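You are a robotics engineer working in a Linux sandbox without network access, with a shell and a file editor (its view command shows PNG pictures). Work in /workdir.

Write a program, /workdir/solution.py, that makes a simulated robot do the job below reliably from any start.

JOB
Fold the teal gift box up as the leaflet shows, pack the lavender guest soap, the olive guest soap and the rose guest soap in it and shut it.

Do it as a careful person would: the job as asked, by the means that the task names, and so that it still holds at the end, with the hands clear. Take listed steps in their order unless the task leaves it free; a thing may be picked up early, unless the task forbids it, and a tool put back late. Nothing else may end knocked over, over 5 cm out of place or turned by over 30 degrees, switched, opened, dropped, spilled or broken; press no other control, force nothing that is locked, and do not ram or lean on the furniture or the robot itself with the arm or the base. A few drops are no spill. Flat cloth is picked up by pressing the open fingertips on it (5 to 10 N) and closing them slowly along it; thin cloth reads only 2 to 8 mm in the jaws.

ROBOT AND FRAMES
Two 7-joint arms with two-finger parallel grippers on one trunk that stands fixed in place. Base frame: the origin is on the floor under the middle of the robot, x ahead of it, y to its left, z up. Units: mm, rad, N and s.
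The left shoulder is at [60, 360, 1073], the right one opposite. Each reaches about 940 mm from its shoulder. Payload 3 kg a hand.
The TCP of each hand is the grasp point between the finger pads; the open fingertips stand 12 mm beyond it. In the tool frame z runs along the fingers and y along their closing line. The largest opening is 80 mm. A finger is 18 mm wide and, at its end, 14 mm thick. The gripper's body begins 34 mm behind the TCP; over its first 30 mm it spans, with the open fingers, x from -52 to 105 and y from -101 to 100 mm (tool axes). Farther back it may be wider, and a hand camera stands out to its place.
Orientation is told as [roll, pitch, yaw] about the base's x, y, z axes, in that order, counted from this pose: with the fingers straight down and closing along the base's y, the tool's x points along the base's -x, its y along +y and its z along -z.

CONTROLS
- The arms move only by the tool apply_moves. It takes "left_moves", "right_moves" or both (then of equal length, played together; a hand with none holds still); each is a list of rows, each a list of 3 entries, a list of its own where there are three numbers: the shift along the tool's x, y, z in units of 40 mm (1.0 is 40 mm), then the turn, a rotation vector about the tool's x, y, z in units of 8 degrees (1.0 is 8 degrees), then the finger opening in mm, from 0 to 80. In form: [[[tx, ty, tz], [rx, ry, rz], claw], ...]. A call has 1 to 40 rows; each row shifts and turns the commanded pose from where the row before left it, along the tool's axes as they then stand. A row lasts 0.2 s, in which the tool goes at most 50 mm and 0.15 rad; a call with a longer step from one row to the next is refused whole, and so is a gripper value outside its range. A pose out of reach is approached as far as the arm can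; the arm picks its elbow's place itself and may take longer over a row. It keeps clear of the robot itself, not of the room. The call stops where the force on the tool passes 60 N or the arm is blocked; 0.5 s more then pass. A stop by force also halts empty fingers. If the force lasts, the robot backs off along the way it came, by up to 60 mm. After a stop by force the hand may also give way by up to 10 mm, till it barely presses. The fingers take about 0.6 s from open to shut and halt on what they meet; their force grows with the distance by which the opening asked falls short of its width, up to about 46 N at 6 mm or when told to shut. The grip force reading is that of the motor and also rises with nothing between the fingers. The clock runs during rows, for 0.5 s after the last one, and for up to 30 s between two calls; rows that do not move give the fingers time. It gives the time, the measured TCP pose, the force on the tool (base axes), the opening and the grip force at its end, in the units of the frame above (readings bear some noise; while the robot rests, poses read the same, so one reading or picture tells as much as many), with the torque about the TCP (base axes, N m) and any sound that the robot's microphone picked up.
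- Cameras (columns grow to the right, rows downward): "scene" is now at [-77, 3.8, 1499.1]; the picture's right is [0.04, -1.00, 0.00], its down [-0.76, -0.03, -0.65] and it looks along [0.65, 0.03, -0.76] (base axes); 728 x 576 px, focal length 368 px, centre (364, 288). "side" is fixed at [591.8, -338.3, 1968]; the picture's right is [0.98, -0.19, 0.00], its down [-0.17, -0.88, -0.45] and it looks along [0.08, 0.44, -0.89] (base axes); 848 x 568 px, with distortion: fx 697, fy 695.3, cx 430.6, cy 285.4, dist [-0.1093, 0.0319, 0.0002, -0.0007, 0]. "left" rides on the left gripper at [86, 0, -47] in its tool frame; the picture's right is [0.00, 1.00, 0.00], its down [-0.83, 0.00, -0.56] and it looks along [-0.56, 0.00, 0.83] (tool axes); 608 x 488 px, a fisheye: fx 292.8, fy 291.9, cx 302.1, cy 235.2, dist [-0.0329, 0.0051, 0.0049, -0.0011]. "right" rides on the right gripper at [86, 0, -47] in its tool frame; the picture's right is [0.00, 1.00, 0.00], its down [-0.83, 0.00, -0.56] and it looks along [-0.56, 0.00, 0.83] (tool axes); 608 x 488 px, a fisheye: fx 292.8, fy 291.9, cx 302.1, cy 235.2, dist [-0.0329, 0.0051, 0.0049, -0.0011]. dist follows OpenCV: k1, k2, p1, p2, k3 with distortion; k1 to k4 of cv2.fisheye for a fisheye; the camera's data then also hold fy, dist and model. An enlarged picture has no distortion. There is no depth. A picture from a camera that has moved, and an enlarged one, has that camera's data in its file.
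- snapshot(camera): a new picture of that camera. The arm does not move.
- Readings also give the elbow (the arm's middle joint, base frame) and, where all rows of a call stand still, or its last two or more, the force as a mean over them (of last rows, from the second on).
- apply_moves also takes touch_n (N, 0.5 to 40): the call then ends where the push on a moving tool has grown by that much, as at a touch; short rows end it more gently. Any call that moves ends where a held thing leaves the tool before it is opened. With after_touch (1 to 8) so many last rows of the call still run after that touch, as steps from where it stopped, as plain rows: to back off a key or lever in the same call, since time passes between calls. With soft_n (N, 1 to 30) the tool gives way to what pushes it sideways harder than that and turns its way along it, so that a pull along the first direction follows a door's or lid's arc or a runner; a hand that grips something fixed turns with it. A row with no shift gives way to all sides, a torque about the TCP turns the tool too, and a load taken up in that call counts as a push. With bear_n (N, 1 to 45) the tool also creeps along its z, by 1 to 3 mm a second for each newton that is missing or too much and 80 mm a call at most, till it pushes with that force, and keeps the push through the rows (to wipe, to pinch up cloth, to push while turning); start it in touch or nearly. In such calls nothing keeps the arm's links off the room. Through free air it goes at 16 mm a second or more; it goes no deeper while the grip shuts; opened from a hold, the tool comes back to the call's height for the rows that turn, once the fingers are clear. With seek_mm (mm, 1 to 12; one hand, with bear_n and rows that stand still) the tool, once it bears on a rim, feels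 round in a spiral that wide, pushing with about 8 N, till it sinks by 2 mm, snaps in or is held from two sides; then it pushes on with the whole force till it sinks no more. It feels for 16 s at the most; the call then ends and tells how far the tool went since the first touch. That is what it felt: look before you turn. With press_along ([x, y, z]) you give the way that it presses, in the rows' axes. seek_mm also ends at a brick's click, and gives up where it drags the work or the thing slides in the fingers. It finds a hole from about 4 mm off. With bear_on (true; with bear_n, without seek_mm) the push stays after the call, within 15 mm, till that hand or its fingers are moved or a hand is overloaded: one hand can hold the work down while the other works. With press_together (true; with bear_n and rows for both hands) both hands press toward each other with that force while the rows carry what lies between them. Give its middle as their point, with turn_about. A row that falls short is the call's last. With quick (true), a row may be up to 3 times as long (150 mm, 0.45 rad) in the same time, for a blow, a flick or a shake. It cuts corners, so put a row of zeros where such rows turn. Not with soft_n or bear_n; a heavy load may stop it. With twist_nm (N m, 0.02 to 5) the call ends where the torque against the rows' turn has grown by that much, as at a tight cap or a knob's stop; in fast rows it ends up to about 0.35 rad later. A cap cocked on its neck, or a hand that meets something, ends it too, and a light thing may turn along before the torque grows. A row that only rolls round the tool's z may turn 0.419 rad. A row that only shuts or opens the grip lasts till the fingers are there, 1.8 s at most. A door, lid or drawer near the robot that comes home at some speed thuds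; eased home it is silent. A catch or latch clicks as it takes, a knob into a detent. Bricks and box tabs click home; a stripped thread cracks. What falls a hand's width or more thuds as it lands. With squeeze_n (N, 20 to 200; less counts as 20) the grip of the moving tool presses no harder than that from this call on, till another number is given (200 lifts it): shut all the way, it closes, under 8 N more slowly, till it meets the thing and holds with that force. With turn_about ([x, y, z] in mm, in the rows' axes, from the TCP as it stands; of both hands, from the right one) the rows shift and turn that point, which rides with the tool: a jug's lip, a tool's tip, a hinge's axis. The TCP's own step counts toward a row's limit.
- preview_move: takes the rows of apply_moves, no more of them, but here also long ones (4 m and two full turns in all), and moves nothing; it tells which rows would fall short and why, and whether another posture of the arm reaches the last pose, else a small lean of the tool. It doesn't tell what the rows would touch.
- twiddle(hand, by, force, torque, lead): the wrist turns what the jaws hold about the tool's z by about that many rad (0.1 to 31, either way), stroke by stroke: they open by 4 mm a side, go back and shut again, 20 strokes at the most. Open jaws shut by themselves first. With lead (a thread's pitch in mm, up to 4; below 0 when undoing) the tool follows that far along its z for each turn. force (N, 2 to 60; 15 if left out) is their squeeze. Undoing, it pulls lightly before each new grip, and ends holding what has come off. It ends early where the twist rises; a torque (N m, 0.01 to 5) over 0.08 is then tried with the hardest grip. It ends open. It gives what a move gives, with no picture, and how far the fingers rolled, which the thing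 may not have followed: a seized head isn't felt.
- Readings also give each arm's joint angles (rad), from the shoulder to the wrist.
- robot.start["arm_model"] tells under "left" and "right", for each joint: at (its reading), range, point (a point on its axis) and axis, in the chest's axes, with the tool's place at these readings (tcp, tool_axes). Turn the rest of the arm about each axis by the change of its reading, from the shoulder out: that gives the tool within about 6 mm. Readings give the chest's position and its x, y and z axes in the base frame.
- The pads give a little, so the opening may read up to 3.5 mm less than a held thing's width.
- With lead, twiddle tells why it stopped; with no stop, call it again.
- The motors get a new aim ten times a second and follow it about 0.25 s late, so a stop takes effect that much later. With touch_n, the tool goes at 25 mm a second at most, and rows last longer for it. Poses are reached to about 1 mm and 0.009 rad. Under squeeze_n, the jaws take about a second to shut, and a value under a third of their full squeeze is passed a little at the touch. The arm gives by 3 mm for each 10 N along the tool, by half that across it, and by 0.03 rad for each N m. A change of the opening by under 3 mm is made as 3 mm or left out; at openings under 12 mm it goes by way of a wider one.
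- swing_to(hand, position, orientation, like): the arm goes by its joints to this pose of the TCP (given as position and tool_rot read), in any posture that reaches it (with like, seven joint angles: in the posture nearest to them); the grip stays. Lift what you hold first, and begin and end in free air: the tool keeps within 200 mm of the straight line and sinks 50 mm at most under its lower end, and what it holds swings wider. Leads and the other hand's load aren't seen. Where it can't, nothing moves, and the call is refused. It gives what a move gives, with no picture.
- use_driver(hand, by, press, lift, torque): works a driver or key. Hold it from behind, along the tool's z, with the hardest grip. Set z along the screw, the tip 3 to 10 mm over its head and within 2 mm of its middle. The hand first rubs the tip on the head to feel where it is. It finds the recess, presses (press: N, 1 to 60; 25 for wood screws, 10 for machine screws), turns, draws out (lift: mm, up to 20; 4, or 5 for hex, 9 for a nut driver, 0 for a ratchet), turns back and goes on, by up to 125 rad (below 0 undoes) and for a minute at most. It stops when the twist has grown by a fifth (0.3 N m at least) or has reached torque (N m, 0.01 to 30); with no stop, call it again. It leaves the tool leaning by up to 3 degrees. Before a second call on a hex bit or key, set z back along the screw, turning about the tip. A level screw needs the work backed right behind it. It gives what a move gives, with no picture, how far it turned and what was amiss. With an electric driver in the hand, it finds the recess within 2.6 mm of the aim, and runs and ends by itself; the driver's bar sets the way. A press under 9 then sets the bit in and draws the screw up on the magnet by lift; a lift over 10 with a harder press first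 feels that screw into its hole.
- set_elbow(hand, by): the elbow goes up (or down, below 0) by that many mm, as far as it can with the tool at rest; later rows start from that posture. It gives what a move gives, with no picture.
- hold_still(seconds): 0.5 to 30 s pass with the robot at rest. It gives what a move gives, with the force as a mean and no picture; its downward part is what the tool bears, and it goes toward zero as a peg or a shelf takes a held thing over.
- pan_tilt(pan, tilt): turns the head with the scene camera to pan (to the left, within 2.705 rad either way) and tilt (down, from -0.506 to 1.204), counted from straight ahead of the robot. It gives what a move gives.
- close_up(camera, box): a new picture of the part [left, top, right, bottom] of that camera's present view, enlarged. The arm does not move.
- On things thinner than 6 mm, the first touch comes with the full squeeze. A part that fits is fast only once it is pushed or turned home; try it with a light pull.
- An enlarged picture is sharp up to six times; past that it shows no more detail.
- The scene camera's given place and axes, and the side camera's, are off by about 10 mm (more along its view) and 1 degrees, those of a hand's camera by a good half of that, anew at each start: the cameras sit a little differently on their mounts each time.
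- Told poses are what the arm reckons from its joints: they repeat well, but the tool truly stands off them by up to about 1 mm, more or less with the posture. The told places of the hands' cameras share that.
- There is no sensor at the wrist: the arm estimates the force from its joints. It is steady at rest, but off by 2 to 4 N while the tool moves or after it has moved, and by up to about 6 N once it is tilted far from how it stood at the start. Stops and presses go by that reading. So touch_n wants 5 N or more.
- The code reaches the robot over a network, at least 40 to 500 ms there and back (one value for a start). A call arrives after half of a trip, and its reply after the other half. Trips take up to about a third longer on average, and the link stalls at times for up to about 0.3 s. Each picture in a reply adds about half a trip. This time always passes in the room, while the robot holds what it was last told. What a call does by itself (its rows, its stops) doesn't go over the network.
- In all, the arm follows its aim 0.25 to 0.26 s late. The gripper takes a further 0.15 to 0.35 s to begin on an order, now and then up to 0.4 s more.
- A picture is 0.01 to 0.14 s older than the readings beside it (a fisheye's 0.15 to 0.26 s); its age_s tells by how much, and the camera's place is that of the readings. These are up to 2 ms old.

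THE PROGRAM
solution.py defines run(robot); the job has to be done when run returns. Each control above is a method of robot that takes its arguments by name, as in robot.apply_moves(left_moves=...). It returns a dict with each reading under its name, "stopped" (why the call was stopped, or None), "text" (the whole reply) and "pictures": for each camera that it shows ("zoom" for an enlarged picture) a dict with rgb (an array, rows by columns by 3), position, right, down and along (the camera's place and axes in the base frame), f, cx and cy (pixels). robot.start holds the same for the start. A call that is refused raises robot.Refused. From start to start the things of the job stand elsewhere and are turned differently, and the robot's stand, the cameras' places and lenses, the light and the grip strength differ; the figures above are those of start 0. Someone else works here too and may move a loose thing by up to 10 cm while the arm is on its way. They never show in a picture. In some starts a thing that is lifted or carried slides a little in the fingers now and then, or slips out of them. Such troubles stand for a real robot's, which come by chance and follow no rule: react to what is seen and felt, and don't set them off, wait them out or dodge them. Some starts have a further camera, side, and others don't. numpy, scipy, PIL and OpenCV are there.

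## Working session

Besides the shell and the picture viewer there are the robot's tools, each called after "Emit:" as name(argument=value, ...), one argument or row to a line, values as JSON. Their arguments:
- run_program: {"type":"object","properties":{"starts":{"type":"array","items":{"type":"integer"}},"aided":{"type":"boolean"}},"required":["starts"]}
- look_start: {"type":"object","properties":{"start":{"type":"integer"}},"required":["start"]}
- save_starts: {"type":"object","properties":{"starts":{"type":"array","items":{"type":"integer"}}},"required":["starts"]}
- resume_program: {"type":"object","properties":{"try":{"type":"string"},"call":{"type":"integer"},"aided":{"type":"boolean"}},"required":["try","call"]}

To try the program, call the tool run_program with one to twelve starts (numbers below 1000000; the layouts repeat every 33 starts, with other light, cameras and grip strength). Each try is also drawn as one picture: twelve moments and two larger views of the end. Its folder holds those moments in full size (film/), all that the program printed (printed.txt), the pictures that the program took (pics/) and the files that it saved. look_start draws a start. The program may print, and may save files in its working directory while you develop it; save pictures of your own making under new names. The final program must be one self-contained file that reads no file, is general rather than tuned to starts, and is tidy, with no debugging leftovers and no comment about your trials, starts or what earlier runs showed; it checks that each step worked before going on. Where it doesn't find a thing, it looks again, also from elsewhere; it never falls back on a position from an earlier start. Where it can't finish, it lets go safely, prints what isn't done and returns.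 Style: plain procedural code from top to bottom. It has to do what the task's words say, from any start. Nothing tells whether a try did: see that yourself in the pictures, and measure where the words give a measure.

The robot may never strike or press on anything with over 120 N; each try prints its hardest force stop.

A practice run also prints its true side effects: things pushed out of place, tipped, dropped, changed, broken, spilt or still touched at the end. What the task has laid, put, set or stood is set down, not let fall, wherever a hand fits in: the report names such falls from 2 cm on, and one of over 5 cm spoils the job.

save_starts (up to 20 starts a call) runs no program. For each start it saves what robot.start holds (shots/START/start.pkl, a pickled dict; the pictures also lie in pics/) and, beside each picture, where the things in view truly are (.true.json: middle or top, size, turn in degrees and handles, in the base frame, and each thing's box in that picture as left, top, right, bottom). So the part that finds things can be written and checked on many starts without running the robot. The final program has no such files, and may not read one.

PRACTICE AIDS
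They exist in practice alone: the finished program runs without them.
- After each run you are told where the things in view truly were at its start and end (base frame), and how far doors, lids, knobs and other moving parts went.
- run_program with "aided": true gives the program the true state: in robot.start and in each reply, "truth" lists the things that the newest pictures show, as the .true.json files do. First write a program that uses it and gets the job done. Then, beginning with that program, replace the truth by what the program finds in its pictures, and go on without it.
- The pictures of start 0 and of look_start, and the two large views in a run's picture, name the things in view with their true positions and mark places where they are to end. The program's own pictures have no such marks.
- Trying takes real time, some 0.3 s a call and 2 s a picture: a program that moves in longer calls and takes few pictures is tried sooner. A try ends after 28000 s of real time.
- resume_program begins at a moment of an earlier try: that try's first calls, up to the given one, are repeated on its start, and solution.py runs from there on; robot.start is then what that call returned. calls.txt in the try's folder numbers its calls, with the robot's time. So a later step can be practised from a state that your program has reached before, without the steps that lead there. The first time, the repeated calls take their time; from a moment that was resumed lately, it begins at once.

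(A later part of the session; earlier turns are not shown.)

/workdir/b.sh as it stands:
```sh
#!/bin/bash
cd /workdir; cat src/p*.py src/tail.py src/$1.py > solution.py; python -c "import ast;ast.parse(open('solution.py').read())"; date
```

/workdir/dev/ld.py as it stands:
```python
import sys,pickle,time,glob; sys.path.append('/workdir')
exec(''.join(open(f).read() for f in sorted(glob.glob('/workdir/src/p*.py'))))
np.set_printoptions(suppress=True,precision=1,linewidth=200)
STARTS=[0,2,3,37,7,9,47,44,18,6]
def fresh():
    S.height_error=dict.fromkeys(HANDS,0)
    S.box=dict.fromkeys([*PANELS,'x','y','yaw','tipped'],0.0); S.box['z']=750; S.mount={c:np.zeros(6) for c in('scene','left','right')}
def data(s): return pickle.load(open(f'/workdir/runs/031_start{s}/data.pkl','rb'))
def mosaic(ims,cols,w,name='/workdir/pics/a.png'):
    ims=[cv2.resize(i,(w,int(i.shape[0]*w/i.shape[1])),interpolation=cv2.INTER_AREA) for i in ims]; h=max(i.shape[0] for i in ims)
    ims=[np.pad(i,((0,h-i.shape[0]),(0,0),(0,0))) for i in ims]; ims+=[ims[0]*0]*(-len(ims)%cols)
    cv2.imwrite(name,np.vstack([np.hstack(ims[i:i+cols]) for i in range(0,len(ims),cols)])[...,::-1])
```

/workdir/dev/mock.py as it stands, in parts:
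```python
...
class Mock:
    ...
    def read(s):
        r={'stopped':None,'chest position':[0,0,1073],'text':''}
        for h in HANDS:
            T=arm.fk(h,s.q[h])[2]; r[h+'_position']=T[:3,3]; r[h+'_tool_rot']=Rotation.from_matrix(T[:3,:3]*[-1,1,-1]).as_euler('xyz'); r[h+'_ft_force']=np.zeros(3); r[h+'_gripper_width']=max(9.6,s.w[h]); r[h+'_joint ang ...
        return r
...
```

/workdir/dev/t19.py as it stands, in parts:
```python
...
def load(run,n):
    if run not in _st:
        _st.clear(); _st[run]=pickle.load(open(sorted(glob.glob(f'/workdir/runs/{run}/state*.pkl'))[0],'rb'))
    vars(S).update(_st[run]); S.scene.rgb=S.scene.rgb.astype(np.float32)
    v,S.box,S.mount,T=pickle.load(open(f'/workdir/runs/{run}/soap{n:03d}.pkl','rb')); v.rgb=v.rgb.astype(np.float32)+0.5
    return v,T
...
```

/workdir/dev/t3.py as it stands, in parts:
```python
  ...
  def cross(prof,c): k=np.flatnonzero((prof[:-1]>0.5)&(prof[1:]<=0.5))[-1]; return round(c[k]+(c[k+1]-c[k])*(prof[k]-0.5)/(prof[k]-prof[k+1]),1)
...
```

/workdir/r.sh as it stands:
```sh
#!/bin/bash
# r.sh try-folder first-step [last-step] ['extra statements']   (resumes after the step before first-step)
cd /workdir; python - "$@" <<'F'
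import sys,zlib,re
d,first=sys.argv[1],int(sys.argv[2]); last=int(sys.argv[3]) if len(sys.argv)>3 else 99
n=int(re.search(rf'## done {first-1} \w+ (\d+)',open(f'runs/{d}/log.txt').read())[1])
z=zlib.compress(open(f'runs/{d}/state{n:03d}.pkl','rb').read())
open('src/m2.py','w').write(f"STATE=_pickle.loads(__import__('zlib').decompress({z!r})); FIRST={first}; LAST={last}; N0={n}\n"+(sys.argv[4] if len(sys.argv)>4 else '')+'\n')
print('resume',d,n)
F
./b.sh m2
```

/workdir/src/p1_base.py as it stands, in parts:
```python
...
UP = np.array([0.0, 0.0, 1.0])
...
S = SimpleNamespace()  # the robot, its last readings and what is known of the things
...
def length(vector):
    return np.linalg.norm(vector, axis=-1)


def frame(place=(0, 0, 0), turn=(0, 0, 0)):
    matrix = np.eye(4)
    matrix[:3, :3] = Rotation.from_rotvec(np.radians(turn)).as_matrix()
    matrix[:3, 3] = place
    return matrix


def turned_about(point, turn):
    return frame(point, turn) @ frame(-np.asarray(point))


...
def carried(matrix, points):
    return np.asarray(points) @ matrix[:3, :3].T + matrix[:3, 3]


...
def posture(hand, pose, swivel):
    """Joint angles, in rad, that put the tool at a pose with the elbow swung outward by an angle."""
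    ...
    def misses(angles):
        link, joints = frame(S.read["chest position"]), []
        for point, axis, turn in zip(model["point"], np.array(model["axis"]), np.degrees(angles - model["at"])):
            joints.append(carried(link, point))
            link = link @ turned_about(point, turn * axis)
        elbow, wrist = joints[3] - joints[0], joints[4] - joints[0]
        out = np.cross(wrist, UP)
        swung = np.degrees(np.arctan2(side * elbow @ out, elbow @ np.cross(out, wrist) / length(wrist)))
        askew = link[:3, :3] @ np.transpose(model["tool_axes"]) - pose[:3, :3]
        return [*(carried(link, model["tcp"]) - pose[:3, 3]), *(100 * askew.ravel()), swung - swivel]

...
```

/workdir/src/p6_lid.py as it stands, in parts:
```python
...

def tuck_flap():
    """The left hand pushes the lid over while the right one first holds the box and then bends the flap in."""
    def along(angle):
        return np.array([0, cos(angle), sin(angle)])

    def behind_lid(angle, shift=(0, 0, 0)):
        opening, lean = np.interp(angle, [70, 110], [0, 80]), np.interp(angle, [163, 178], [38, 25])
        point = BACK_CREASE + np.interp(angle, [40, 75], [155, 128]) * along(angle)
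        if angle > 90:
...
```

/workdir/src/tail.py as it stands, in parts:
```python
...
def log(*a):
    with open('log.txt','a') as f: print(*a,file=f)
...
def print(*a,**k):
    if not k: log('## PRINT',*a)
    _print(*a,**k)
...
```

View /workdir/pics/a.png

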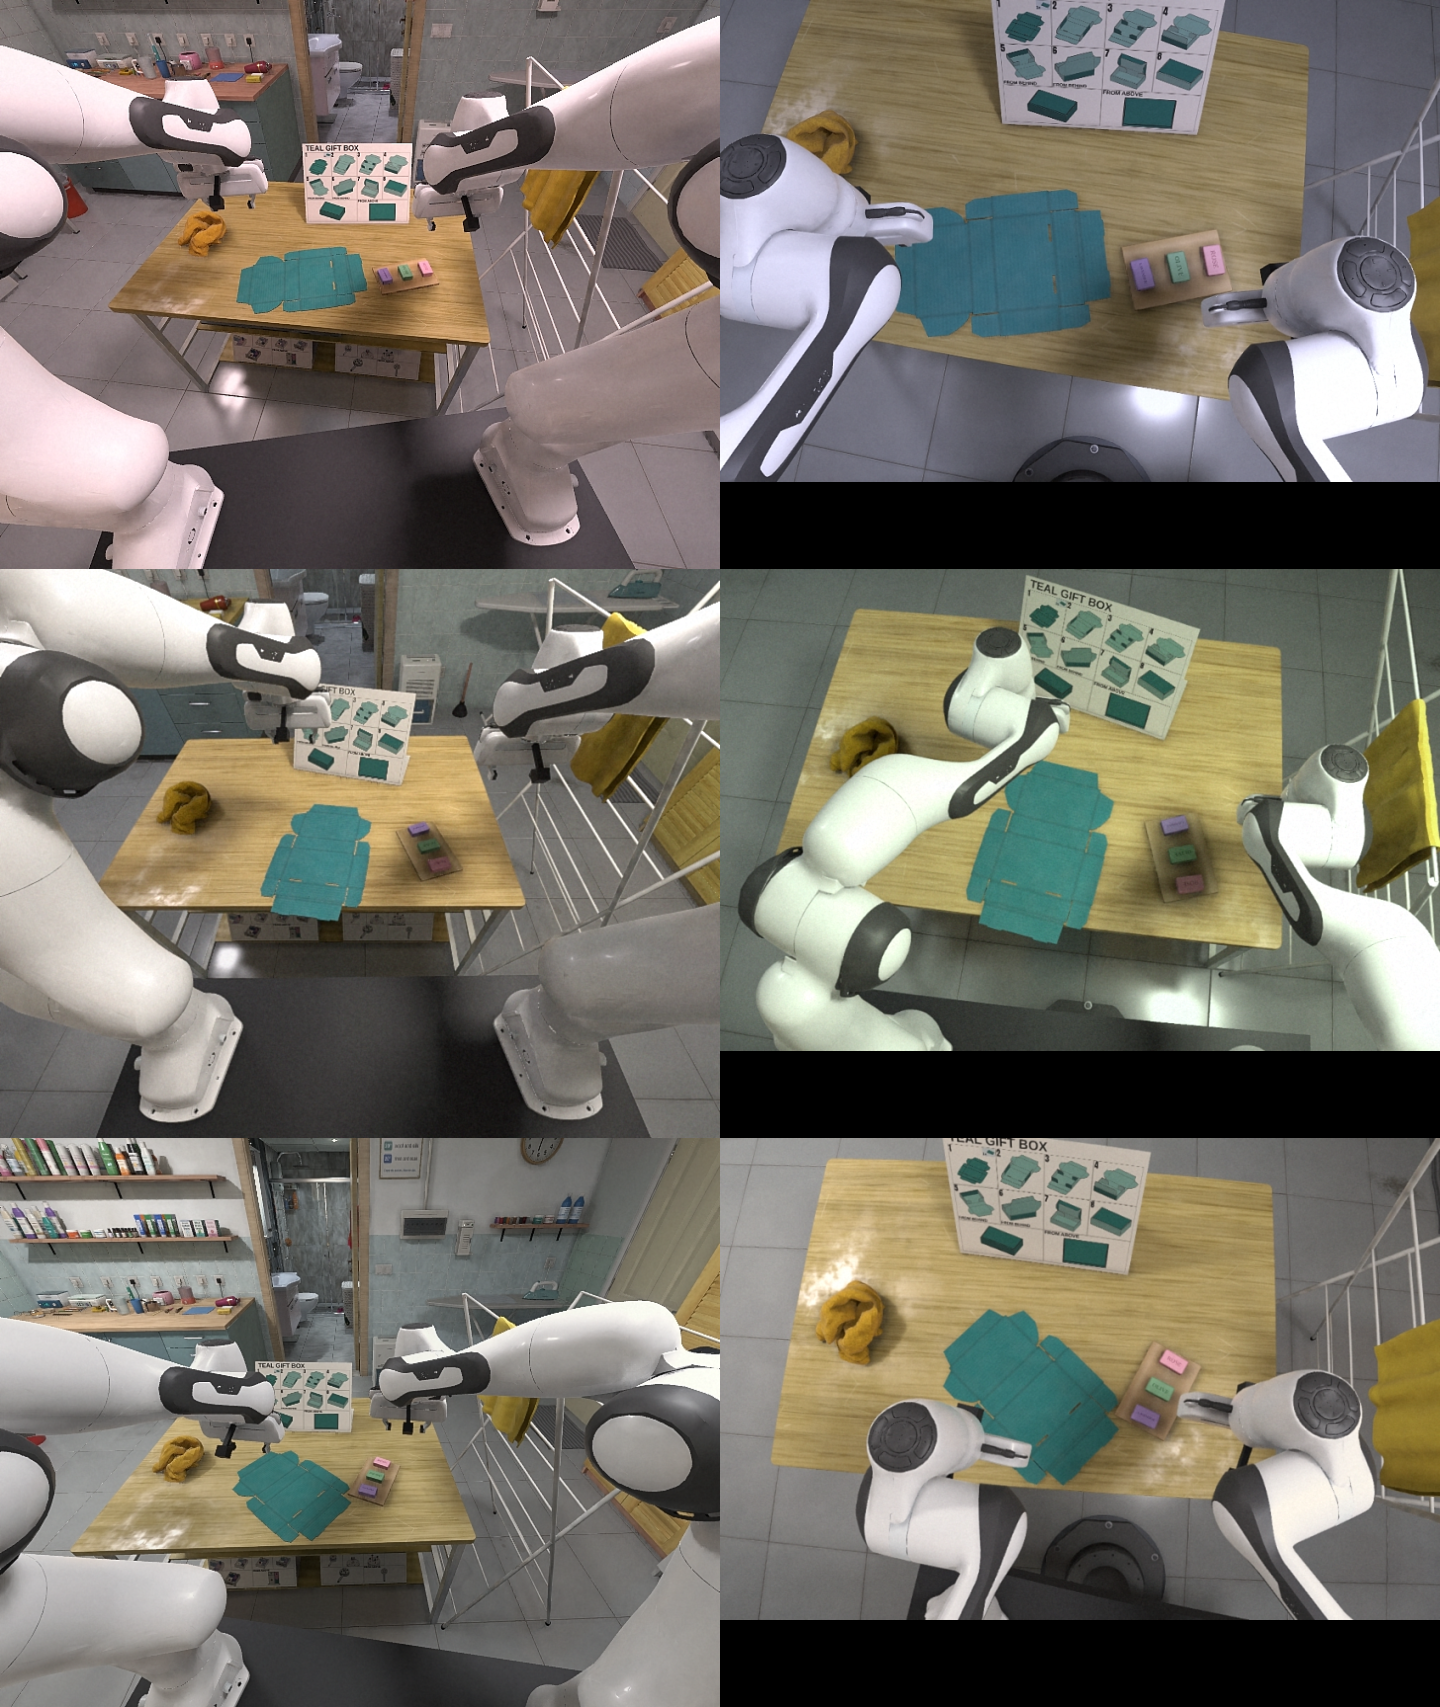

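```bash
cd /workdir && cat > dev/t50.py <<'F'
import json,glob,pickle,re,ast,sys
exec(open('dev/ld.py').read())
RAIL={}
for d in sorted(glob.glob('shots/*')):
    n=int(d.split('/')[1])
    for f in glob.glob(d+'/pics/*.true.json'):
        j=json.load(open(f)); j=j if isinstance(j,list) else j.get('things',j)
        for t in j:
            if 'towel' in t['name']:
                c=np.array(t['own_corners']); u=c[1]-c[0]; u[2]=0; u/=length(u); m=np.array([*t['centre'][:2],t['top_z']-10])
                RAIL.setdefault(n%33,[]).append((m,u))
AM=pickle.load(open('shots/25/start.pkl','rb')); CH=np.array(AM['chest position']); AM=AM['arm_model']['right']
def spheres(q):
    link=frame(CH); P=[];A=[]
    for point,axis,turn in zip(AM['point'],np.array(AM['axis']),np.degrees(np.array(q)-AM['at'])):
        P.append(carried(link,point)); A.append(link[:3,:3]@axis); link=link@turned_about(point,turn*axis)
    tcp=carried(link,AM['tcp'])
    return np.array(P),np.array(A),tcp
def body(q):
    P,A,tcp=spheres(q)
    sh=P[0]; a3=A[2]*np.sign(A[2]@(P[3]-sh)); e3=sh+a3*((P[3]-sh)@a3)
    w=P[4]; a5=A[4]*np.sign(A[4]@(w-P[3])); e5=w-a5*((w-P[3])@a5)
    out=[]
    for t in np.linspace(0,1,6): out.append(('upper',sh+(e3-sh)*t*0.8,62))
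    for s in (-1,1): out.append(('elbow',P[3]+s*55*A[3],58))
    for t in np.linspace(0.15,1,8): out.append(('fore',e5+(w-e5)*t,60))
    for s in (-1,1): out.append(('wrist',w+s*60*A[5],55))
    a7=A[6]*np.sign(A[6]@(tcp-P[6]))
    for t in (-30,30,90): out.append(('w7',P[6]+a7*t,50))
    return out
def clear(q,m,u):
    best=(1e9,None)
    for name,c,r in body(q):
        s=np.clip((c-m)@u,-150,480); d=length(c-m-s*u)-r-12
        s=np.clip((c-m)@u,-125,125); p=m+s*u; p[2]=np.clip(c[2],m[2]-245,m[2]); d=min(d,length(c-p)-r-12)
        best=min(best,(d,name))
    return best
if __name__=='__main__':
    print({k:np.round(np.ptp([m for m,_ in v],axis=0)).tolist() for k,v in RAIL.items() if np.ptp([m for m,_ in v],axis=0).max()>3})
    for d in sorted(sum([glob.glob(a) for a in sys.argv[1:]],[])):
        n=int(d.split('start')[1])
        if n%33 not in RAIL: print(d,'no rail'); continue
        try: names={l.split()[0]:l.split()[2] for l in open(d+'/log.txt') if l[0].isdigit() and len(l.split())>2}
        except FileNotFoundError: continue
        steps=[(int(l.split()[4]),l.split()[2]+l.split()[3]) for l in open(d+'/log.txt') if l.startswith('## done')]
        m,u=RAIL[n%33][0]; res={}
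        for l in open(d+'/text.txt'):
            k,r=l.split(' ',1); j=re.search(r'right_joint angles: (\[.*?\])',r)
            if j and int(k)>2:
                c=clear(ast.literal_eval(j[1]),m,u); st=next((s for e,s in steps if e>=int(k)),'?')
                res[st]=min(res.get(st,(1e9,)),(round(c[0]),c[1],k))
        print(d[5:],n%33,np.round(m[:2]),' '.join(f'{s}:{v[0]}{v[1]}@{v[2]}' for s,v in res.items() if v[0]<50))
F
python dev/t50.py 'runs/080*' 'runs/077*' 'runs/07[3-6]*'
```

```text
{}
073_start344 14 [ 512. -666.] 
074_start660 0 [ 774. -368.] 
074_start661 1 [ 634. -366.] 
074_start662 2 [ 694. -288.] 
074_start663 3 [ 384. -671.] 21shut_lid:41elbow@438
074_start664 4 [ 776. -370.] 
074_start665 5 [ 551. -582.] 
074_start666 6 [ 774. -334.] 
074_start667 7 [ 710. -305.] 
074_start668 8 [ 762. -480.] 
074_start669 9 [ 580. -400.] 21shut_lid:34elbow@514
074_start670 10 [ 604. -461.] 
074_start671 11 [ 687. -355.] 
076_start694 1 [ 634. -366.] 
076_start701 8 [ 762. -480.] 
077_start672 12 [ 653. -415.] 17pack_soap:49wrist@412
077_start673 13 [ 724. -410.] 
077_start674 14 [ 512. -666.] 8roll_front:35elbow@197
077_start675 15 [ 523. -535.] 3place_blank:42elbow@41 5fold_side:46elbow@119 21shut_lid:25elbow@480
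077_start676 16 [ 443. -577.] 3place_blank:49elbow@172 21shut_lid:11elbow@605
077_start677 17 [ 587. -412.] 21shut_lid:39elbow@504
077_start678 18 [ 694. -367.] 
077_start679 19 [ 744. -344.] 
077_start680 20 [ 743. -384.] 
077_start681 21 [ 645. -321.] 17pack_soap:43wrist@383 18pack_soap:46wrist@409
077_start682 22 [ 680. -446.] 
077_start683 23 [ 666. -390.] 
080_start25 25 [ 513. -522.] 3place_blank:32elbow@73 5fold_side:42elbow@184 19pack_soap:34elbow@500 21shut_lid:0elbow@535
080_start27 27 [ 644. -289.] 
080_start29 29 [ 689. -209.] 
080_start31 31 [ 527. -481.] 1survey:34wrist@3 13fold_wing:49elbow@306 21shut_lid:9elbow@458
080_start684 24 [ 557. -469.] 3place_blank:48elbow@58 21shut_lid:33elbow@521
```

Emit:
save_starts(
  starts=[26,28,30,32],
)

```text
shots/26: start.pkl, pics/000_scene.true.json, pics/000_right.true.json, pics/000_left.true.json, pics/000_side.true.json
shots/28: start.pkl, pics/000_scene.true.json, pics/000_right.true.json, pics/000_left.true.json, pics/000_side.true.json
shots/30: start.pkl, pics/000_scene.true.json, pics/000_right.true.json, pics/000_left.true.json, pics/000_side.true.json
shots/32: start.pkl, pics/000_scene.true.json, pics/000_right.true.json, pics/000_left.true.json, pics/000_side.true.json
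```

```bash
cd /workdir && cat > dev/t51.py <<'F'
__name__='x'
exec(open('dev/t50.py').read())
print(np.round(AM['range'],2).tolist())
np.set_printoptions(precision=2)
def swivel(q):
    P,A,t=spheres(q); e,w=P[3]-P[0],P[4]-P[0]; out=np.cross(w,UP)
    return np.degrees(np.arctan2(e@out,e@np.cross(out,w)/length(w))),P[3],P[4]
def fk(q):
    link=frame(CH)
    for point,axis,turn in zip(AM['point'],np.array(AM['axis']),np.degrees(np.array(q)-AM['at'])): link=link@turned_about(point,turn*axis)
    T=frame(AM['tcp']); T[:3,:3]=np.transpose(AM['tool_axes']); return link@T
S.arm_model={'right':AM}; S.read={'chest position':CH}
for d in ('runs/080_start25','runs/080_start31','runs/077_start676','runs/080_start29','runs/074_start663'):
    n=int(d.split('start')[1]); m,u=RAIL[n%33][0]
    ks=[l.split()[0] for l in open(d+'/log.txt') if 'tuck_flap' in l and (' R [' in l or 'swing right' in l)]
    for l in open(d+'/text.txt'):
        k,r=l.split(' ',1); j=re.search(r'right_joint angles: (\[.*?\])',r)
        if k in ks and ks.index(k) in (1,2,6,7,9,10):
            q=ast.literal_eval(j[1]); s,e,w=swivel(q)
            alt=[]
            for sw in (0.01,-10,-20):
                q2=posture('right',fk(q),sw); alt.append(f"{clear(q2,m,u)[0]:.0f} {np.round(q2[[0,1,2,4,5,6]],1)}")
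            print(n,k,round(s),np.round(e),np.round(q,1),round(clear(q,m,u)[0]),'|',' | '.join(alt))
F
python dev/t51.py | sed 's/  */ /g'
```

```text
[[-2.86, 2.86], [-1.73, 1.73], [-2.86, 2.86], [0.1, 3.04], [-2.86, 2.86], [-0.58, 3.12], [-3.65, 2.08]]
25 521 18 [ 234. -364. 1349.] [-0.4 0.4 1. 2.3 0.4 0.3 -1.2] 70 | 162 [ 0.6 0.2 0. 1. 0.5 -1.6] | 209 [ 1.2 0.3 -0.7 1.2 0.6 -1.7] | 253 [ 1.5 0.4 -1. 1.3 0.7 -1.8]
25 522 28 [ 332. -343. 1253.] [-0.1 0.8 0.7 2.1 0.2 0. -1.2] 39 | 159 [ 0.6 0.6 0. 1.4 0.4 -2. ] | 202 [ 0.9 0.6 -0.3 1.5 0.5 -2. ] | 244 [ 1.1 0.7 -0.6 1.6 0.6 -2. ]
25 531 29 [ 324. -381. 1264.] [-0.3 0.7 0.8 2.3 0.2 -0. -1.2] 7 | 143 [ 0.5 0.5 0. 1.4 0.4 -2.1] | 189 [ 0.8 0.6 -0.3 1.6 0.5 -2.1] | 234 [ 1.1 0.6 -0.6 1.7 0.7 -2.1]
25 533 26 [ 313. -347. 1279.] [-0.2 0.7 0.7 2.2 0.2 0.1 -1.1] 30 | 155 [ 0.6 0.5 0. 1.3 0.4 -1.9] | 200 [ 0.9 0.6 -0.3 1.4 0.5 -1.9] | 244 [ 1.2 0.6 -0.6 1.5 0.6 -1.9]
25 535 28 [ 311. -386. 1281.] [-0.3 0.7 0.8 2.3 0.1 0. -1.2] 0 | 142 [ 0.5 0.5 0. 1.4 0.4 -2. ] | 189 [ 0.9 0.5 -0.4 1.5 0.5 -2.1] | 234 [ 1.2 0.6 -0.7 1.6 0.7 -2.1]
25 536 21 [ 233. -389. 1348.] [-0.6 0.4 1.1 2.3 0.3 0.3 -1.2] 60 | 159 [ 0.5 0.2 0. 1. 0.5 -1.6] | 205 [ 1.2 0.3 -0.7 1.2 0.6 -1.7] | 249 [ 1.5 0.4 -1.1 1.3 0.8 -1.8]
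31 444 18 [ 232. -356. 1351.] [-0.4 0.4 1. 2.2 0.5 0.5 -1.5] 75 | 159 [ 0.6 0.2 0. 0.9 0.7 -1.8] | 205 [ 1.2 0.3 -0.7 1.1 0.8 -1.9] | 248 [ 1.5 0.4 -1. 1.2 0.9 -1.9]
31 445 28 [ 327. -340. 1260.] [-0.1 0.8 0.7 2.1 0.3 0.2 -1.5] 36 | 154 [ 0.6 0.6 0. 1.1 0.5 -2.1] | 198 [ 0.9 0.6 -0.3 1.3 0.7 -2.1] | 241 [ 1.1 0.7 -0.6 1.4 0.8 -2.1]
31 454 28 [ 318. -371. 1272.] [-0.3 0.7 0.8 2.2 0.3 0.3 -1.6] 14 | 135 [ 0.5 0.5 0. 1.1 0.6 -2.1] | 181 [ 0.8 0.6 -0.3 1.3 0.7 -2.2] | 226 [ 1.1 0.6 -0.6 1.4 0.8 -2.2]
31 456 27 [ 311. -346. 1281.] [-0.2 0.7 0.8 2.1 0.2 0.3 -1.4] 31 | 151 [ 0.6 0.5 0. 1.1 0.6 -2. ] | 196 [ 0.9 0.5 -0.3 1.2 0.7 -2. ] | 240 [ 1.2 0.6 -0.6 1.4 0.8 -2.1]
31 458 28 [ 309. -377. 1283.] [-0.3 0.7 0.8 2.2 0.2 0.3 -1.5] 9 | 134 [ 0.5 0.5 0. 1.1 0.6 -2.1] | 180 [ 0.9 0.5 -0.4 1.3 0.7 -2.1] | 226 [ 1.1 0.6 -0.7 1.4 0.9 -2.2]
31 459 20 [ 237. -374. 1347.] [-0.5 0.4 1. 2.2 0.4 0.5 -1.5] 63 | 151 [ 0.5 0.2 0. 0.9 0.7 -1.8] | 195 [ 1.1 0.3 -0.7 1. 0.8 -1.9] | 238 [ 1.4 0.4 -1. 1.2 1. -1.9]
676 591 17 [ 238. -385. 1346.] [-0.5 0.4 0.9 2.1 0.4 0.6 -1.6] 50 | 136 [ 0.3 0.3 0. 0.8 0.8 -1.8] | 183 [ 0.9 0.3 -0.6 1. 0.9 -1.9] | 226 [ 1.2 0.4 -1. 1.2 1. -2. ]
676 592 27 [ 330. -388. 1255.] [-0.3 0.8 0.7 2. 0.3 0.4 -1.6] 43 | 153 [ 0.4 0.6 0. 1. 0.6 -2.1] | 193 [ 0.6 0.6 -0.3 1.2 0.8 -2.1] | 233 [ 0.9 0.7 -0.5 1.4 0.9 -2.2]
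676 601 27 [ 319. -415. 1264.] [-0.4 0.7 0.7 2.1 0.3 0.4 -1.7] 13 | 129 [ 0.3 0.6 0. 1. 0.7 -2.1] | 172 [ 0.6 0.6 -0.3 1.2 0.8 -2.2] | 214 [ 0.8 0.7 -0.6 1.3 0.9 -2.2]
676 603 26 [ 313. -390. 1277.] [-0.3 0.7 0.7 2. 0.3 0.4 -1.6] 39 | 146 [ 0.4 0.5 0. 1. 0.6 -2. ] | 188 [ 0.7 0.6 -0.3 1.2 0.8 -2.1] | 229 [ 0.9 0.6 -0.6 1.3 0.9 -2.1]
676 605 27 [ 308. -417. 1278.] [-0.5 0.7 0.8 2.1 0.2 0.4 -1.6] 11 | 126 [ 0.3 0.5 0. 1. 0.7 -2.1] | 170 [ 0.6 0.6 -0.3 1.2 0.8 -2.2] | 213 [ 0.9 0.6 -0.6 1.3 0.9 -2.2]
676 606 19 [ 243. -401. 1340.] [-0.6 0.4 0.9 2.1 0.4 0.7 -1.6] 33 | 124 [ 0.3 0.3 0. 0.8 0.8 -1.9] | 169 [ 0.8 0.3 -0.6 1. 0.9 -1.9] | 212 [ 1.1 0.4 -0.9 1.1 1.1 -2. ]
29 540 19 [ 259. -280. 1319.] [ 0.1 0.5 0.7 2. 0.4 0.5 -1.4] 130 | 176 [ 0.8 0.4 0. 0.9 0.6 -1.7] | 184 [ 1.2 0.4 -0.4 1.1 0.7 -1.8] | 190 [ 1.5 0.5 -0.7 1.2 0.9 -1.9]
29 541 26 [ 321. -238. 1226.] [ 0.3 0.9 0.6 1.8 0.3 0.3 -1.4] 102 | 194 [ 0.8 0.7 0. 1.1 0.5 -1.9] | 227 [ 1. 0.8 -0.2 1.3 0.7 -2. ] | 233 [ 1.2 0.8 -0.5 1.4 0.8 -2. ]
29 550 27 [ 326. -270. 1239.] [ 0.1 0.8 0.7 1.9 0.3 0.3 -1.5] 80 | 187 [ 0.8 0.7 0. 1.1 0.6 -2. ] | 192 [ 1. 0.7 -0.3 1.3 0.7 -2. ] | 194 [ 1.2 0.8 -0.5 1.4 0.8 -2.1]
29 552 25 [ 311. -247. 1248.] [ 0.2 0.8 0.6 1.9 0.3 0.3 -1.4] 100 | 200 [ 0.8 0.7 0. 1. 0.6 -1.8] | 219 [ 1.1 0.7 -0.3 1.2 0.7 -1.9] | 222 [ 1.3 0.8 -0.5 1.3 0.8 -1.9]
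29 554 25 [ 315. -273. 1257.] [ 0.1 0.8 0.7 2. 0.3 0.3 -1.5] 84 | 178 [ 0.8 0.6 0. 1. 0.6 -1.9] | 183 [ 1. 0.7 -0.3 1.2 0.7 -2. ] | 186 [ 1.2 0.7 -0.5 1.4 0.8 -2. ]
29 555 20 [ 270. -291. 1313.] [ 0.1 0.5 0.7 2. 0.3 0.5 -1.4] 109 | 155 [ 0.8 0.4 0. 0.9 0.7 -1.7] | 163 [ 1.1 0.5 -0.4 1. 0.8 -1.8] | 169 [ 1.4 0.5 -0.7 1.2 0.9 -1.9]
663 424 19 [ 170. -431. 1372.] [-1.3 0.3 1.6 2.5 0.4 0.4 -1.6] 97 | 204 [ 0.3 0. 0. 0.9 0.6 -1.9] | 255 [ 1.8 0.2 -1.5 1.1 0.8 -2. ] | 268 [ 1.8 0.3 -1.6 1.2 0.9 -2. ]
663 425 31 [ 290. -444. 1289.] [-0.6 0.7 0.9 2.4 0.3 0.1 -1.6] 78 | 224 [ 0.4 0.4 0. 1.3 0.5 -2.3] | 268 [ 0.8 0.4 -0.4 1.4 0.7 -2.3] | 268 [ 1.1 0.5 -0.7 1.5 0.8 -2.3]
663 434 31 [ 266. -473. 1299.] [-0.8 0.6 1. 2.5 0.2 0.2 -1.6] 44 | 201 [ 0.3 0.3 0. 1.3 0.6 -2.3] | 250 [ 0.8 0.4 -0.5 1.4 0.7 -2.3] | 268 [ 1.1 0.5 -0.8 1.5 0.9 -2.4]
663 436 29 [ 266. -445. 1312.] [-0.7 0.6 1. 2.4 0.3 0.2 -1.5] 71 | 216 [ 0.4 0.3 0. 1.2 0.5 -2.2] | 264 [ 0.9 0.4 -0.5 1.4 0.7 -2.2] | 268 [ 1.2 0.5 -0.9 1.5 0.8 -2.2]
663 438 29 [ 252. -470. 1313.] [-0.9 0.6 1.1 2.5 0.3 0.2 -1.6] 41 | 198 [ 0.3 0.3 0. 1.2 0.6 -2.3] | 248 [ 0.8 0.3 -0.5 1.3 0.7 -2.3] | 268 [ 1.1 0.5 -0.9 1.4 0.9 -2.3]
663 439 22 [ 163. -453. 1368.] [-1.4 0.4 1.6 2.5 0.4 0.5 -1.6] 81 | 197 [-2.8 0. 3.1 0.9 0.7 -1.9] | 248 [ 1.8 0.2 -1.6 1.1 0.8 -2. ] | 268 [ 1.8 0.3 -1.6 1.2 1. -2.1]
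```

```bash
cd /workdir && sed -n 95,280p src/p7_soaps.py
```

```text
    for shade in [name] + LOOKALIKES[name]:
        _, soap = best_of([(0, None)] + [fit_soap(view, *patch) for patch in soap_patches(view, name, shade)])
        if soap:
            return soap
    return None


def soap_views(name):
    """Close views of the table, from where the soap was last seen outward, and then views from the hands."""
    park(*HANDS)
    tiles = np.mgrid[450:1000:250, -750:800:250].reshape(2, -1).T
    tiles = tiles[mapped(S.inside, tiles) > -100]
    last = middle_of(S.soaps[name])[:2] if name in S.soaps else box_place()[:2]
    for tile in [last] + sorted(tiles, key=lambda tile: length(tile - last)):
        yield close_up(np.array([[*tile, S.box["z"]]]), 210)
    for beside_box in ((0, 0, 0), (150, -60, 0), (0, -150, 0)):
        yield view_from_above("right", carried(ground_frame(), beside_box), turn=90, height=200)
    yield from (view for view in views_of_the_table() if view.camera != "scene")


def find_soap(name):
    for view in soap_views(name):
        soap = spot_soap(view, name)
        if soap:
            S.soaps[name] = soap
            return middle_of(soap)
    raise Stuck(f"the {name} soap is not to be seen")


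def map_soaps():
    """Adds the soaps to the map of the table, in which they may not stand out. The bluer lookalike is lavender."""
    taken = np.zeros(S.room.shape, np.uint8)
    for name in SOAPS:
        find_soap(name)
        outline = (block_faces(S.soaps[name])[0][:, :2] - MAP_CORNER) / CELL
        cv2.fillConvexPoly(taken, np.round(outline).astype(np.int32), 1)
    S.room = np.minimum(S.room, distance_from(taken > 0) + 2 * CELL)
    if S.soaps["rose"]["blue"] > S.soaps["lavender"]["blue"]:
        S.soaps.update(rose=S.soaps["lavender"], lavender=S.soaps["rose"])
    park(*HANDS)


def arm_stretch(hand, pose):
    """The distance from the shoulder to the wrist."""
    out = carried(pose, (0, 0, -207)) - [*SHOULDER[hand], S.read["chest position"][2]]
    return np.hypot(out @ pose[:3, 2], length(out @ pose[:3, :2]) - 88)


def crowding(pose, opening, points):
    """How far these points reach into the hand or into a margin round it."""
    x, y, z = carried(np.linalg.inv(pose), points).T
    behind_tips = TIP[2] - z
    thickness = np.interp(behind_tips, [0, 34], [FINGER_THICKNESS, 25.5])
    fingers = [FINGER_HALF_WIDTH - abs(x), opening / 2 + thickness - abs(y), behind_tips]
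    palm = [35 - abs(x), 102 - abs(y), behind_tips - 46]
    camera = [81 - abs(x - 29), 45 - abs(y), behind_tips - 46]
    return max(0, 4 + np.min([fingers, palm, camera], 1).max())


def choose_grasp(name, hands):
    """The grasp on a soap that keeps clearest of other things and is as upright as the arm's reach allows."""
    soap, grasps = S.soaps[name], []
    faces = box_faces() + [block_faces(S.soaps[other_name])[0] for other_name in S.soaps if other_name != name]
    edges = np.vstack([np.linspace(face, np.roll(face, 1, 0), 20).reshape(-1, 3) for face in faces])
    edges = edges[np.argsort(length(edges - middle_of(soap)))[:1500]]
    places = {depth: free_place(name, depth / 2) for depth in soap["size"][:2]}
    for turn, lean, sideways, gap in product((-90, 90, 0, 180), range(-8, 41, 4), range(-12, 13, 4), (20, 9)):
        width, depth = soap["size"][:2] if turn % 180 else soap["size"][1::-1]
        height = max(8 - soap["size"][2] / 2, soap["size"][2] / 2 - 16) + abs(lean) / 12
        aside = places[depth] - np.clip(places[depth], -BETWEEN_EARS, BETWEEN_EARS)
        aside = np.clip(aside, 6 - depth / 2, depth / 2 - 6)
        pose, opening = spot((aside, 0, height), attitude(0, (-lean, sideways)), width + gap,
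                             within=frame(middle_of(soap), (soap["yaw"] + turn) * UP))
        cost = abs(lean) + 2 * abs(sideways) + 12 * crowding(pose, opening, edges) - 2.5 * width - gap
        for hand in hands:
            stretch, twist = arm_stretch(hand, pose), abs(wrist_turn(hand, pose))
            strain = 5 * max(0, stretch - 698) + 5 * max(0, twist - 150) + twist / 60 + stretch / 50
            grasps.append(SimpleNamespace(cost=cost + strain, hand=hand, pose=pose, opening=opening, lean=lean,
                                          size=(depth, width, soap["size"][2])))
    return min(grasps, key=lambda grasp: grasp.cost)


def short_of(grasp, distance, opening=None):
    return grasp.pose @ frame((0, 0, -distance)), grasp.opening if opening is None else opening


def holds(grasp):
    width = S.read[grasp.hand + "_gripper_width"]
    return width > 17 and abs(width - grasp.size[1]) < 17


def take_soap(name):
    """Looks at the soap from close by and takes it."""
    for _ in range(4):
        grasp = choose_grasp(name, HANDS)
        park(other(grasp.hand))
        travel(grasp.hand, short_of(grasp, 90, 80), elbow_out=False)
        soap = spot_soap(snapshot(grasp.hand), name)
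        if soap is None:
            break
        earlier, S.soaps[name] = grasp, soap
        grasp = choose_grasp(name, [grasp.hand])
        if length(grasp.pose[:3, 3] - earlier.pose[:3, 3]) > 25:
            continue
        travel(grasp.hand, short_of(grasp, 70), 70)
        go(grasp.hand, short_of(grasp, 45))
        if not move(grasp.hand, short_of(grasp, 0), step=5, touch_n=8):
            move(grasp.hand, shifted(grasp.hand, 2 * UP))
            if length(tool(grasp.hand)[:3, 3] - grasp.pose[:3, 3]) > 8:
                raise Stuck(f"the fingers did not get down beside the {name} soap")
        grip(grasp.hand, 0)
        if not holds(grasp):
            raise Stuck(f"the fingers did not get the {name} soap")
        grasp.middle = carried(np.linalg.inv(tool(grasp.hand)), middle_of(soap)) * [1, 0, 1]
        return grasp
    raise Stuck(f"the {name} soap is not where it was seen")


def free_place(name, half_width):
    """The x in the box at which a soap keeps clear of the other soaps, and of the sides where the wings go."""
    places = np.arange(half_width - 80, 81 - half_width)
    gaps = [np.full(len(places), 6)]
    for other_name, soap in S.soaps.items():
        if other_name != name and in_box(middle_of(soap)):
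            x = carried(np.linalg.inv(ground_frame()), block_faces(soap)[0])[:, 0]
            gaps.append(np.maximum(x.min() - places, places - x.max()) - half_width)
    return places[np.argmax(np.min(gaps, 0) - np.maximum(abs(places) - 42, 0) / 5 + places / 100)]


def lay_soap(name, grasp):
    """Carries the held soap low over the front wall and sets it down in the box."""
    def over(heading, height):
        return spot((x, 7, height), attitude(heading), 0, grasp.middle)

    # A soap that was taken at a slant comes down on one edge and settles away from the camera.
    hand, lean, (half_width, _, half_height) = grasp.hand, grasp.lean, np.array(grasp.size) / 2
    x = free_place(name, half_width) - half_width * (1 - cos(lean)) * np.sign(lean) - half_height * sin(lean)
    hang = half_height * cos(lean) + half_width * abs(sin(lean))
    low = RIM + hang + 10
    go(hand, (tool(hand) @ frame((0, 0, -30)), 0), step=10)
    behind_box = where(hand)[1] > 30
    travel(hand, over(heading_of(tool(hand)[:3, 0]) - S.box["yaw"], low), None if behind_box else low)
    travel(hand, over(180, low), RIM)
    if not holds(grasp):
        raise Stuck(f"the {name} soap slipped out of the fingers")
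    move(hand, over(180, CARD + hang - 1), step=4, touch_n=10)
    if not holds(grasp) or where(hand, grasp.middle)[2] > hang + 30:
        raise Stuck(f"the {name} soap was not set down in the box")
    if box_has_moved():
        raise Stuck("the box is no longer where it was seen")
    S.soaps[name].update(zip("xyz", carried(tool(hand), grasp.middle)), yaw=S.box["yaw"] + 90)
    width = S.read[hand + "_gripper_width"]
    grip(hand, min(80, width + 6))
    move(hand, shifted(hand, 20 * UP), step=5)
    if grip(hand, width - 14) > width - 8:
        raise Stuck("the box came up with the fingers")
    rise(hand, 85)


def pack_soap(name):
    """Lays a soap in the box. One that has fallen in is taken up once more to be set in its place."""
    for other_name in sorted(SOAPS.keys() - S.settled - {name}):
        find_soap(other_name)
    if in_box(find_soap(name)):
        if name in S.settled:
            return
        S.settled.add(name)
    grasp = take_soap(name)
    try:
        lay_soap(name, grasp)
    except Stuck:
        grip(grasp.hand, S.opening[grasp.hand])
        if holds(grasp):
            travel(grasp.hand, short_of(grasp, 90, 0))
            move(grasp.hand, short_of(grasp, 0, 0), step=5, touch_n=8)
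        raise
    S.settled.add(name)
    look()
    if not in_box(find_soap(name)):
        raise Stuck(f"the {name} soap is not in the box")


def check_soaps():
    for name in SOAPS:
        pack_soap(name)
```

```bash
cd /workdir && python - <<'F'
exec(open('dev/ld.py').read())
fs=sorted(glob.glob('runs/079_start684/pics/*.png'))
print([f.split('/')[-1][:-4] for f in fs])
F
sed -n 500,509p runs/079_start684/calls.txt; head -5 runs/079_start684/calls.txt
```

```text
['000_left', '000_right', '000_scene', '000_side', '008_scene', '009_zoom', '021_left', '023_left', '026_left', '030_zoom', '031_zoom', '032_zoom', '033_zoom', '034_zoom', '035_zoom', '036_zoom', '037_zoom', '038_zoom', '040_zoom', '041_zoom', '056_zoom', '071_zoom', '085_zoom', '098_zoom', '112_zoom', '125_zoom', '138_zoom', '151_zoom', '156_left', '159_zoom', '164_right', '190_zoom', '218_zoom', '253_zoom', '288_zoom', '339_zoom', '352_zoom', '367_zoom', '380_zoom', '406_zoom', '432_zoom', '458_zoom', '471_zoom', '482_zoom', '483_zoom', '484_zoom', '485_zoom', '489_right', '499_zoom', '507_zoom', '508_zoom', '509_zoom', '510_zoom', '515_right', '525_zoom', '533_zoom', '534_zoom', '535_zoom', '539_right', '550_zoom', '558_zoom', '559_zoom', '560_zoom', '561_zoom', '562_zoom', '591_zoom', '592_zoom', '604_zoom', '615_zoom', '616_zoom', '617_scene', '618_zoom', '619_zoom']
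500 1105.2 s swing_to
501 1107.3 s apply_moves
502 1107.6 s close_up
503 1109.4 s close_up
504 1110.0 s close_up
505 1110.7 s close_up
506 1111.5 s close_up
507 1113.7 s apply_moves
508 1117.2 s swing_to
509 1119.1 s apply_moves
1 2.6 s apply_moves
2 4.5 s apply_moves
3 11.0 s swing_to
4 12.6 s apply_moves
5 13.8 s swing_to
```

```bash
cd /workdir && python - <<'F'
exec(open('dev/ld.py').read())
ims=[cv2.imread(f'runs/079_start684/pics/{n}_zoom.png')[...,::-1] for n in (288,339,352,471,482,558,591,604,615)]
mosaic(ims,3,520)
F
sed -n 268,318p runs/079_start684/calls.txt | awk '{printf "%s:%s:%s ", $1,$2,substr($4,1,5)}'
```

```text
268:606.5:apply 269:608.3:apply 270:609.5:apply 271:611.2:apply 272:612.8:apply 273:616.1:apply 274:617.2:apply 275:618.2:apply 276:620.4:apply 277:623.0:apply 278:625.0:apply 279:626.5:apply 280:628.3:apply 281:630.0:apply 282:631.8:apply 283:633.6:apply 284:635.8:apply 285:637.8:apply 286:639.2:apply 287:640.8:apply 288:642.0:apply 289:644.5:swing 290:646.2:apply 291:649.0:swing 292:651.3:apply 293:651.6:close 294:655.7:apply 295:658.1:swing 296:659.3:apply 297:661.7:apply 298:663.3:apply 299:667.8:apply 300:669.2:apply 301:670.7:apply 302:672.1:apply 303:675.2:swing 304:677.4:apply 305:677.6:close 306:680.5:apply 307:683.4:swing 308:684.8:apply 309:687.2:apply 310:689.0:apply 311:694.9:apply 312:698.7:hold_ 313:704.6:apply 314:706.0:apply 315:707.6:apply 316:709.9:apply 317:714.0:swing 318:716.4:apply 
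```

View /workdir/pics/a.png

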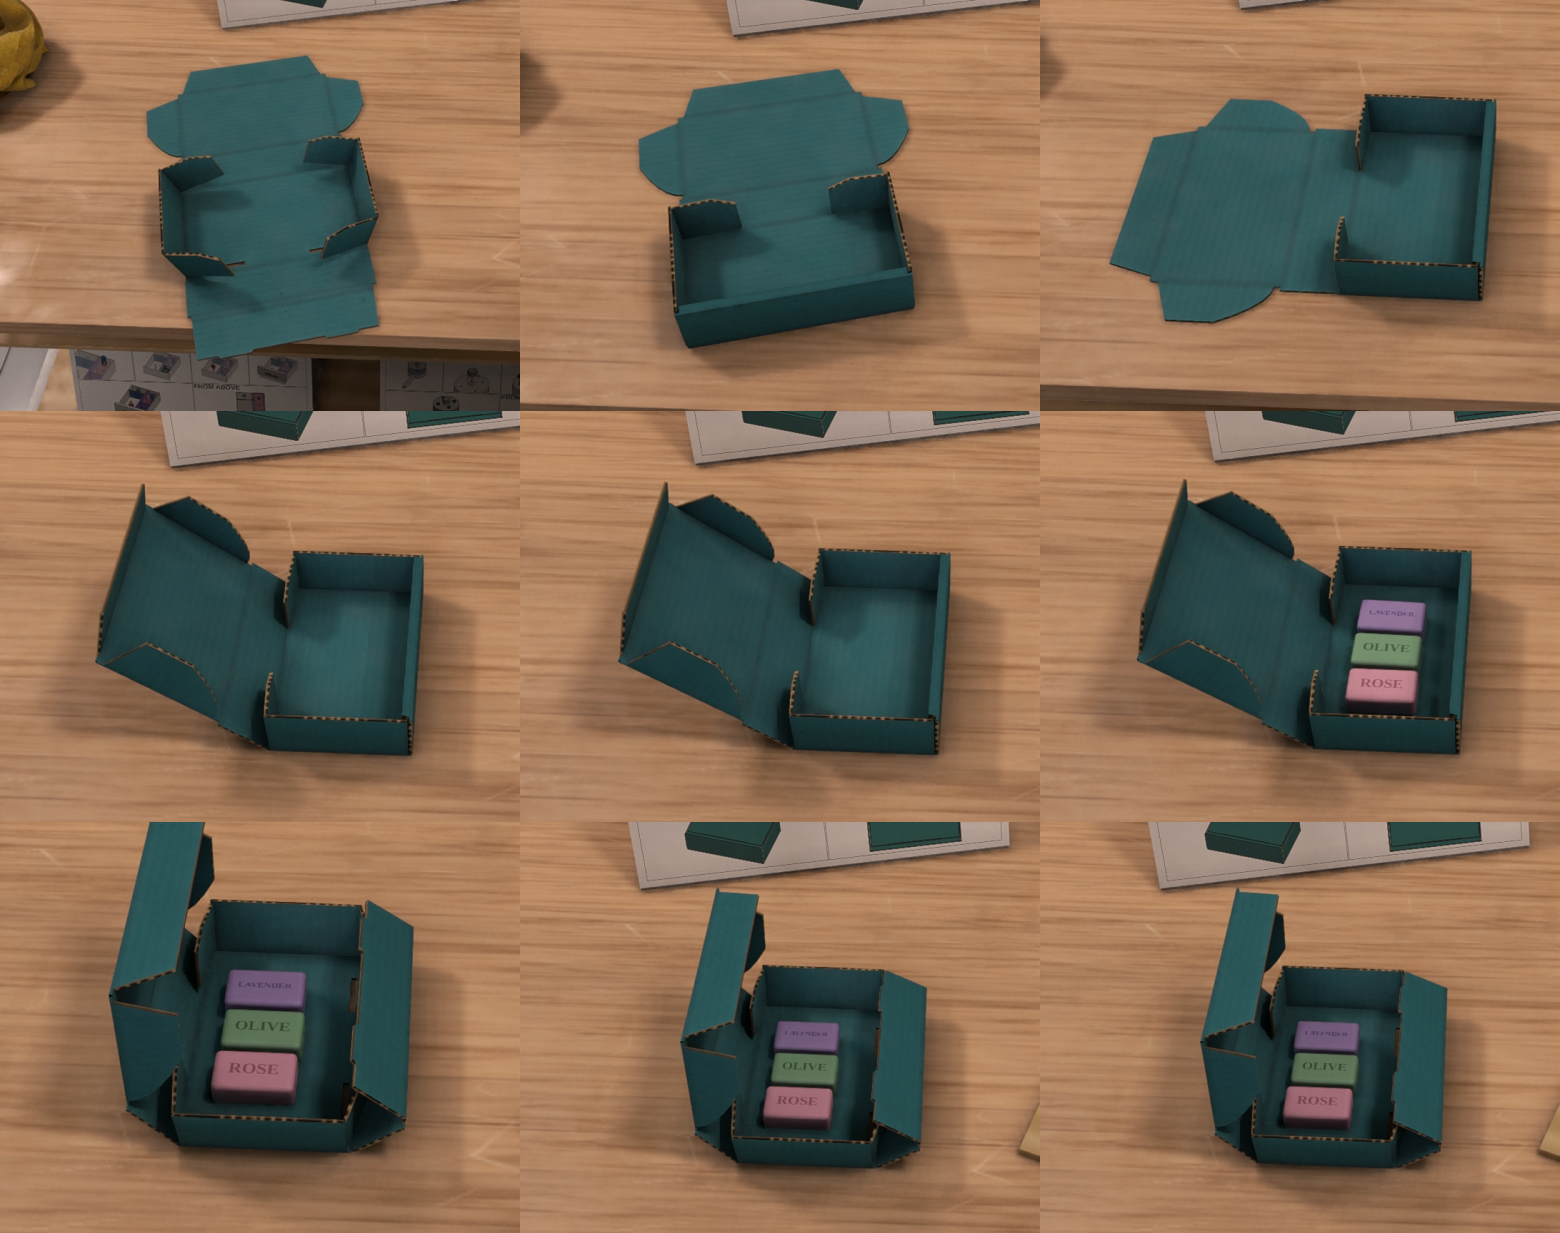

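```bash
cd /workdir && ./r.sh 080_start684 21 21 '
_sl=shut_lid
def shut_lid():
    if S.robot.n<N0+4: look()
    _sl()
'
```

```text
resume 080_start684 505
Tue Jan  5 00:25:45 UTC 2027
```

Emit:
resume_program(
  try="079_start684",
  call=506,
  aided=true,
)

```text
start 684: the program ran to its end; ended at 1220 s after 41 calls; force stops 0; side effects: none; picture: runs/083_start684/film.png
truly, at the start (base frame, mm): teal gift box middle [554.0, 115.0, 750.0], turned -106.0 degrees; lavender guest soap middle [486.0, -263.0, 769.0], turned -18.0 degrees; teal gift box inside top [556.0, 114.0, 751.0], turned -106.0 degrees; olive guest soap middle [511.0, -196.0, 769.0], turned -21.0 degrees; rose guest soap middle [537.0, -128.0, 769.0], turned -24.0 degrees; hand towel middle [557.0, -469.0, 1181.0], its own corners [[436.0, -474.0, 1053.0], [675.0, -479.0, 1055.0], [672.0, -456.0, 1063.0], [439.0, -463.0, 1064.0]], 6% lying open; soap drying board middle [511.0, -196.0, 753.0], turned -21.0 degrees; teal gift box left side middle [587.0, 231.0, 750.0], turned to 0.0 degrees (shut 90.0, open 0.0); teal gift box left back ear middle [669.0, 207.0, 750.0], turned to 0.0 degrees (shut 90.0, open 0.0); teal gift box left front ear middle [503.0, 255.0, 750.0], turned to -0.0 degrees (shut 90.0, open 0.0); teal gift box back wall middle [636.0, 91.0, 750.0], turned to -0.0 degrees (shut 90.0, open 0.0); teal gift box front wall middle [472.0, 138.0, 750.0], turned to -0.0 degrees (shut 90.0, open 0.0); teal gift box left lid wing middle [747.0, 173.0, 750.0], turned to 0.0 degrees (shut 90.0, open 0.0); teal gift box wall top middle [445.0, 146.0, 750.0], turned to -0.0 degrees (shut 90.0, open 0.0); teal gift box inner wall middle [419.0, 153.0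, 750.0], turned to -0.0 degrees (shut 90.0, open 0.0); teal gift box right back ear middle [603.0, -25.0, 750.0], turned to 0.0 degrees (shut 90.0, open 0.0)
truly, at the end (base frame, mm): teal gift box middle [561.0, 108.0, 750.0], turned 1.0 degrees; lavender guest soap middle [601.0, 115.0, 762.0], turned -91.0 degrees; teal gift box inside top [561.0, 110.0, 751.0], turned 1.0 degrees; olive guest soap middle [559.0, 116.0, 762.0], turned -91.0 degrees; rose guest soap middle [518.0, 116.0, 762.0], turned -90.0 degrees; hand towel middle [557.0, -469.0, 1181.0], its own corners [[436.0, -474.0, 1053.0], [675.0, -479.0, 1055.0], [672.0, -456.0, 1063.0], [439.0, -463.0, 1064.0]], 6% lying open; soap drying board middle [511.0, -196.0, 753.0], turned -21.0 degrees; teal gift box left back ear middle [491.0, 165.0, 774.0], turned to 89.8 degrees (shut 90.0, open 0.0)
truly, parts that move: teal gift box left side turns from 90 (shut) to 0 (open) degrees: 0 at the start, 0 to 134.3 on the way, 89.4 at the end; teal gift box left back ear turns from 90 (shut) to 0 (open) degrees: 0 at the start, -0.2 to 148.1 on the way, 89.8 at the end; teal gift box left front ear turns from 90 (shut) to 0 (open) degrees: -0 at the start, -0.3 to 128 on the way, 89.6 at the end; teal gift box back wall turns from 90 (shut) to 0 (open) degrees: -0 at the start, -0 to 90.5 on the way, 90.3 at the end; teal gift box front wall turns from 90 (shut) to 0 (open) degrees: -0 at the start, -0 to 94.1 on the way, 89.4 at the end; teal gift box left lid wing turns from 90 (shut) to 0 (open) degrees: 0 at the start, -0.1 to 169.5 on the way, 99.4 at the end; teal gift box wall top turns from 90 (shut) to 0 (open) degrees: -0 at the start, -0 to 88.6 on the way, 88.3 at the end; teal gift box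 inner wall turns from 90 (shut) to 0 (open) degrees: -0 at the start, -0 to 114.6 on the way, 90.8 at the end
The box is folded, packed and shut.
```

```bash
cd /workdir && cut -c1-250 runs/081_start684/log.txt | head -60
```

```text
cut: runs/081_start684/log.txt: No such file or directory
```

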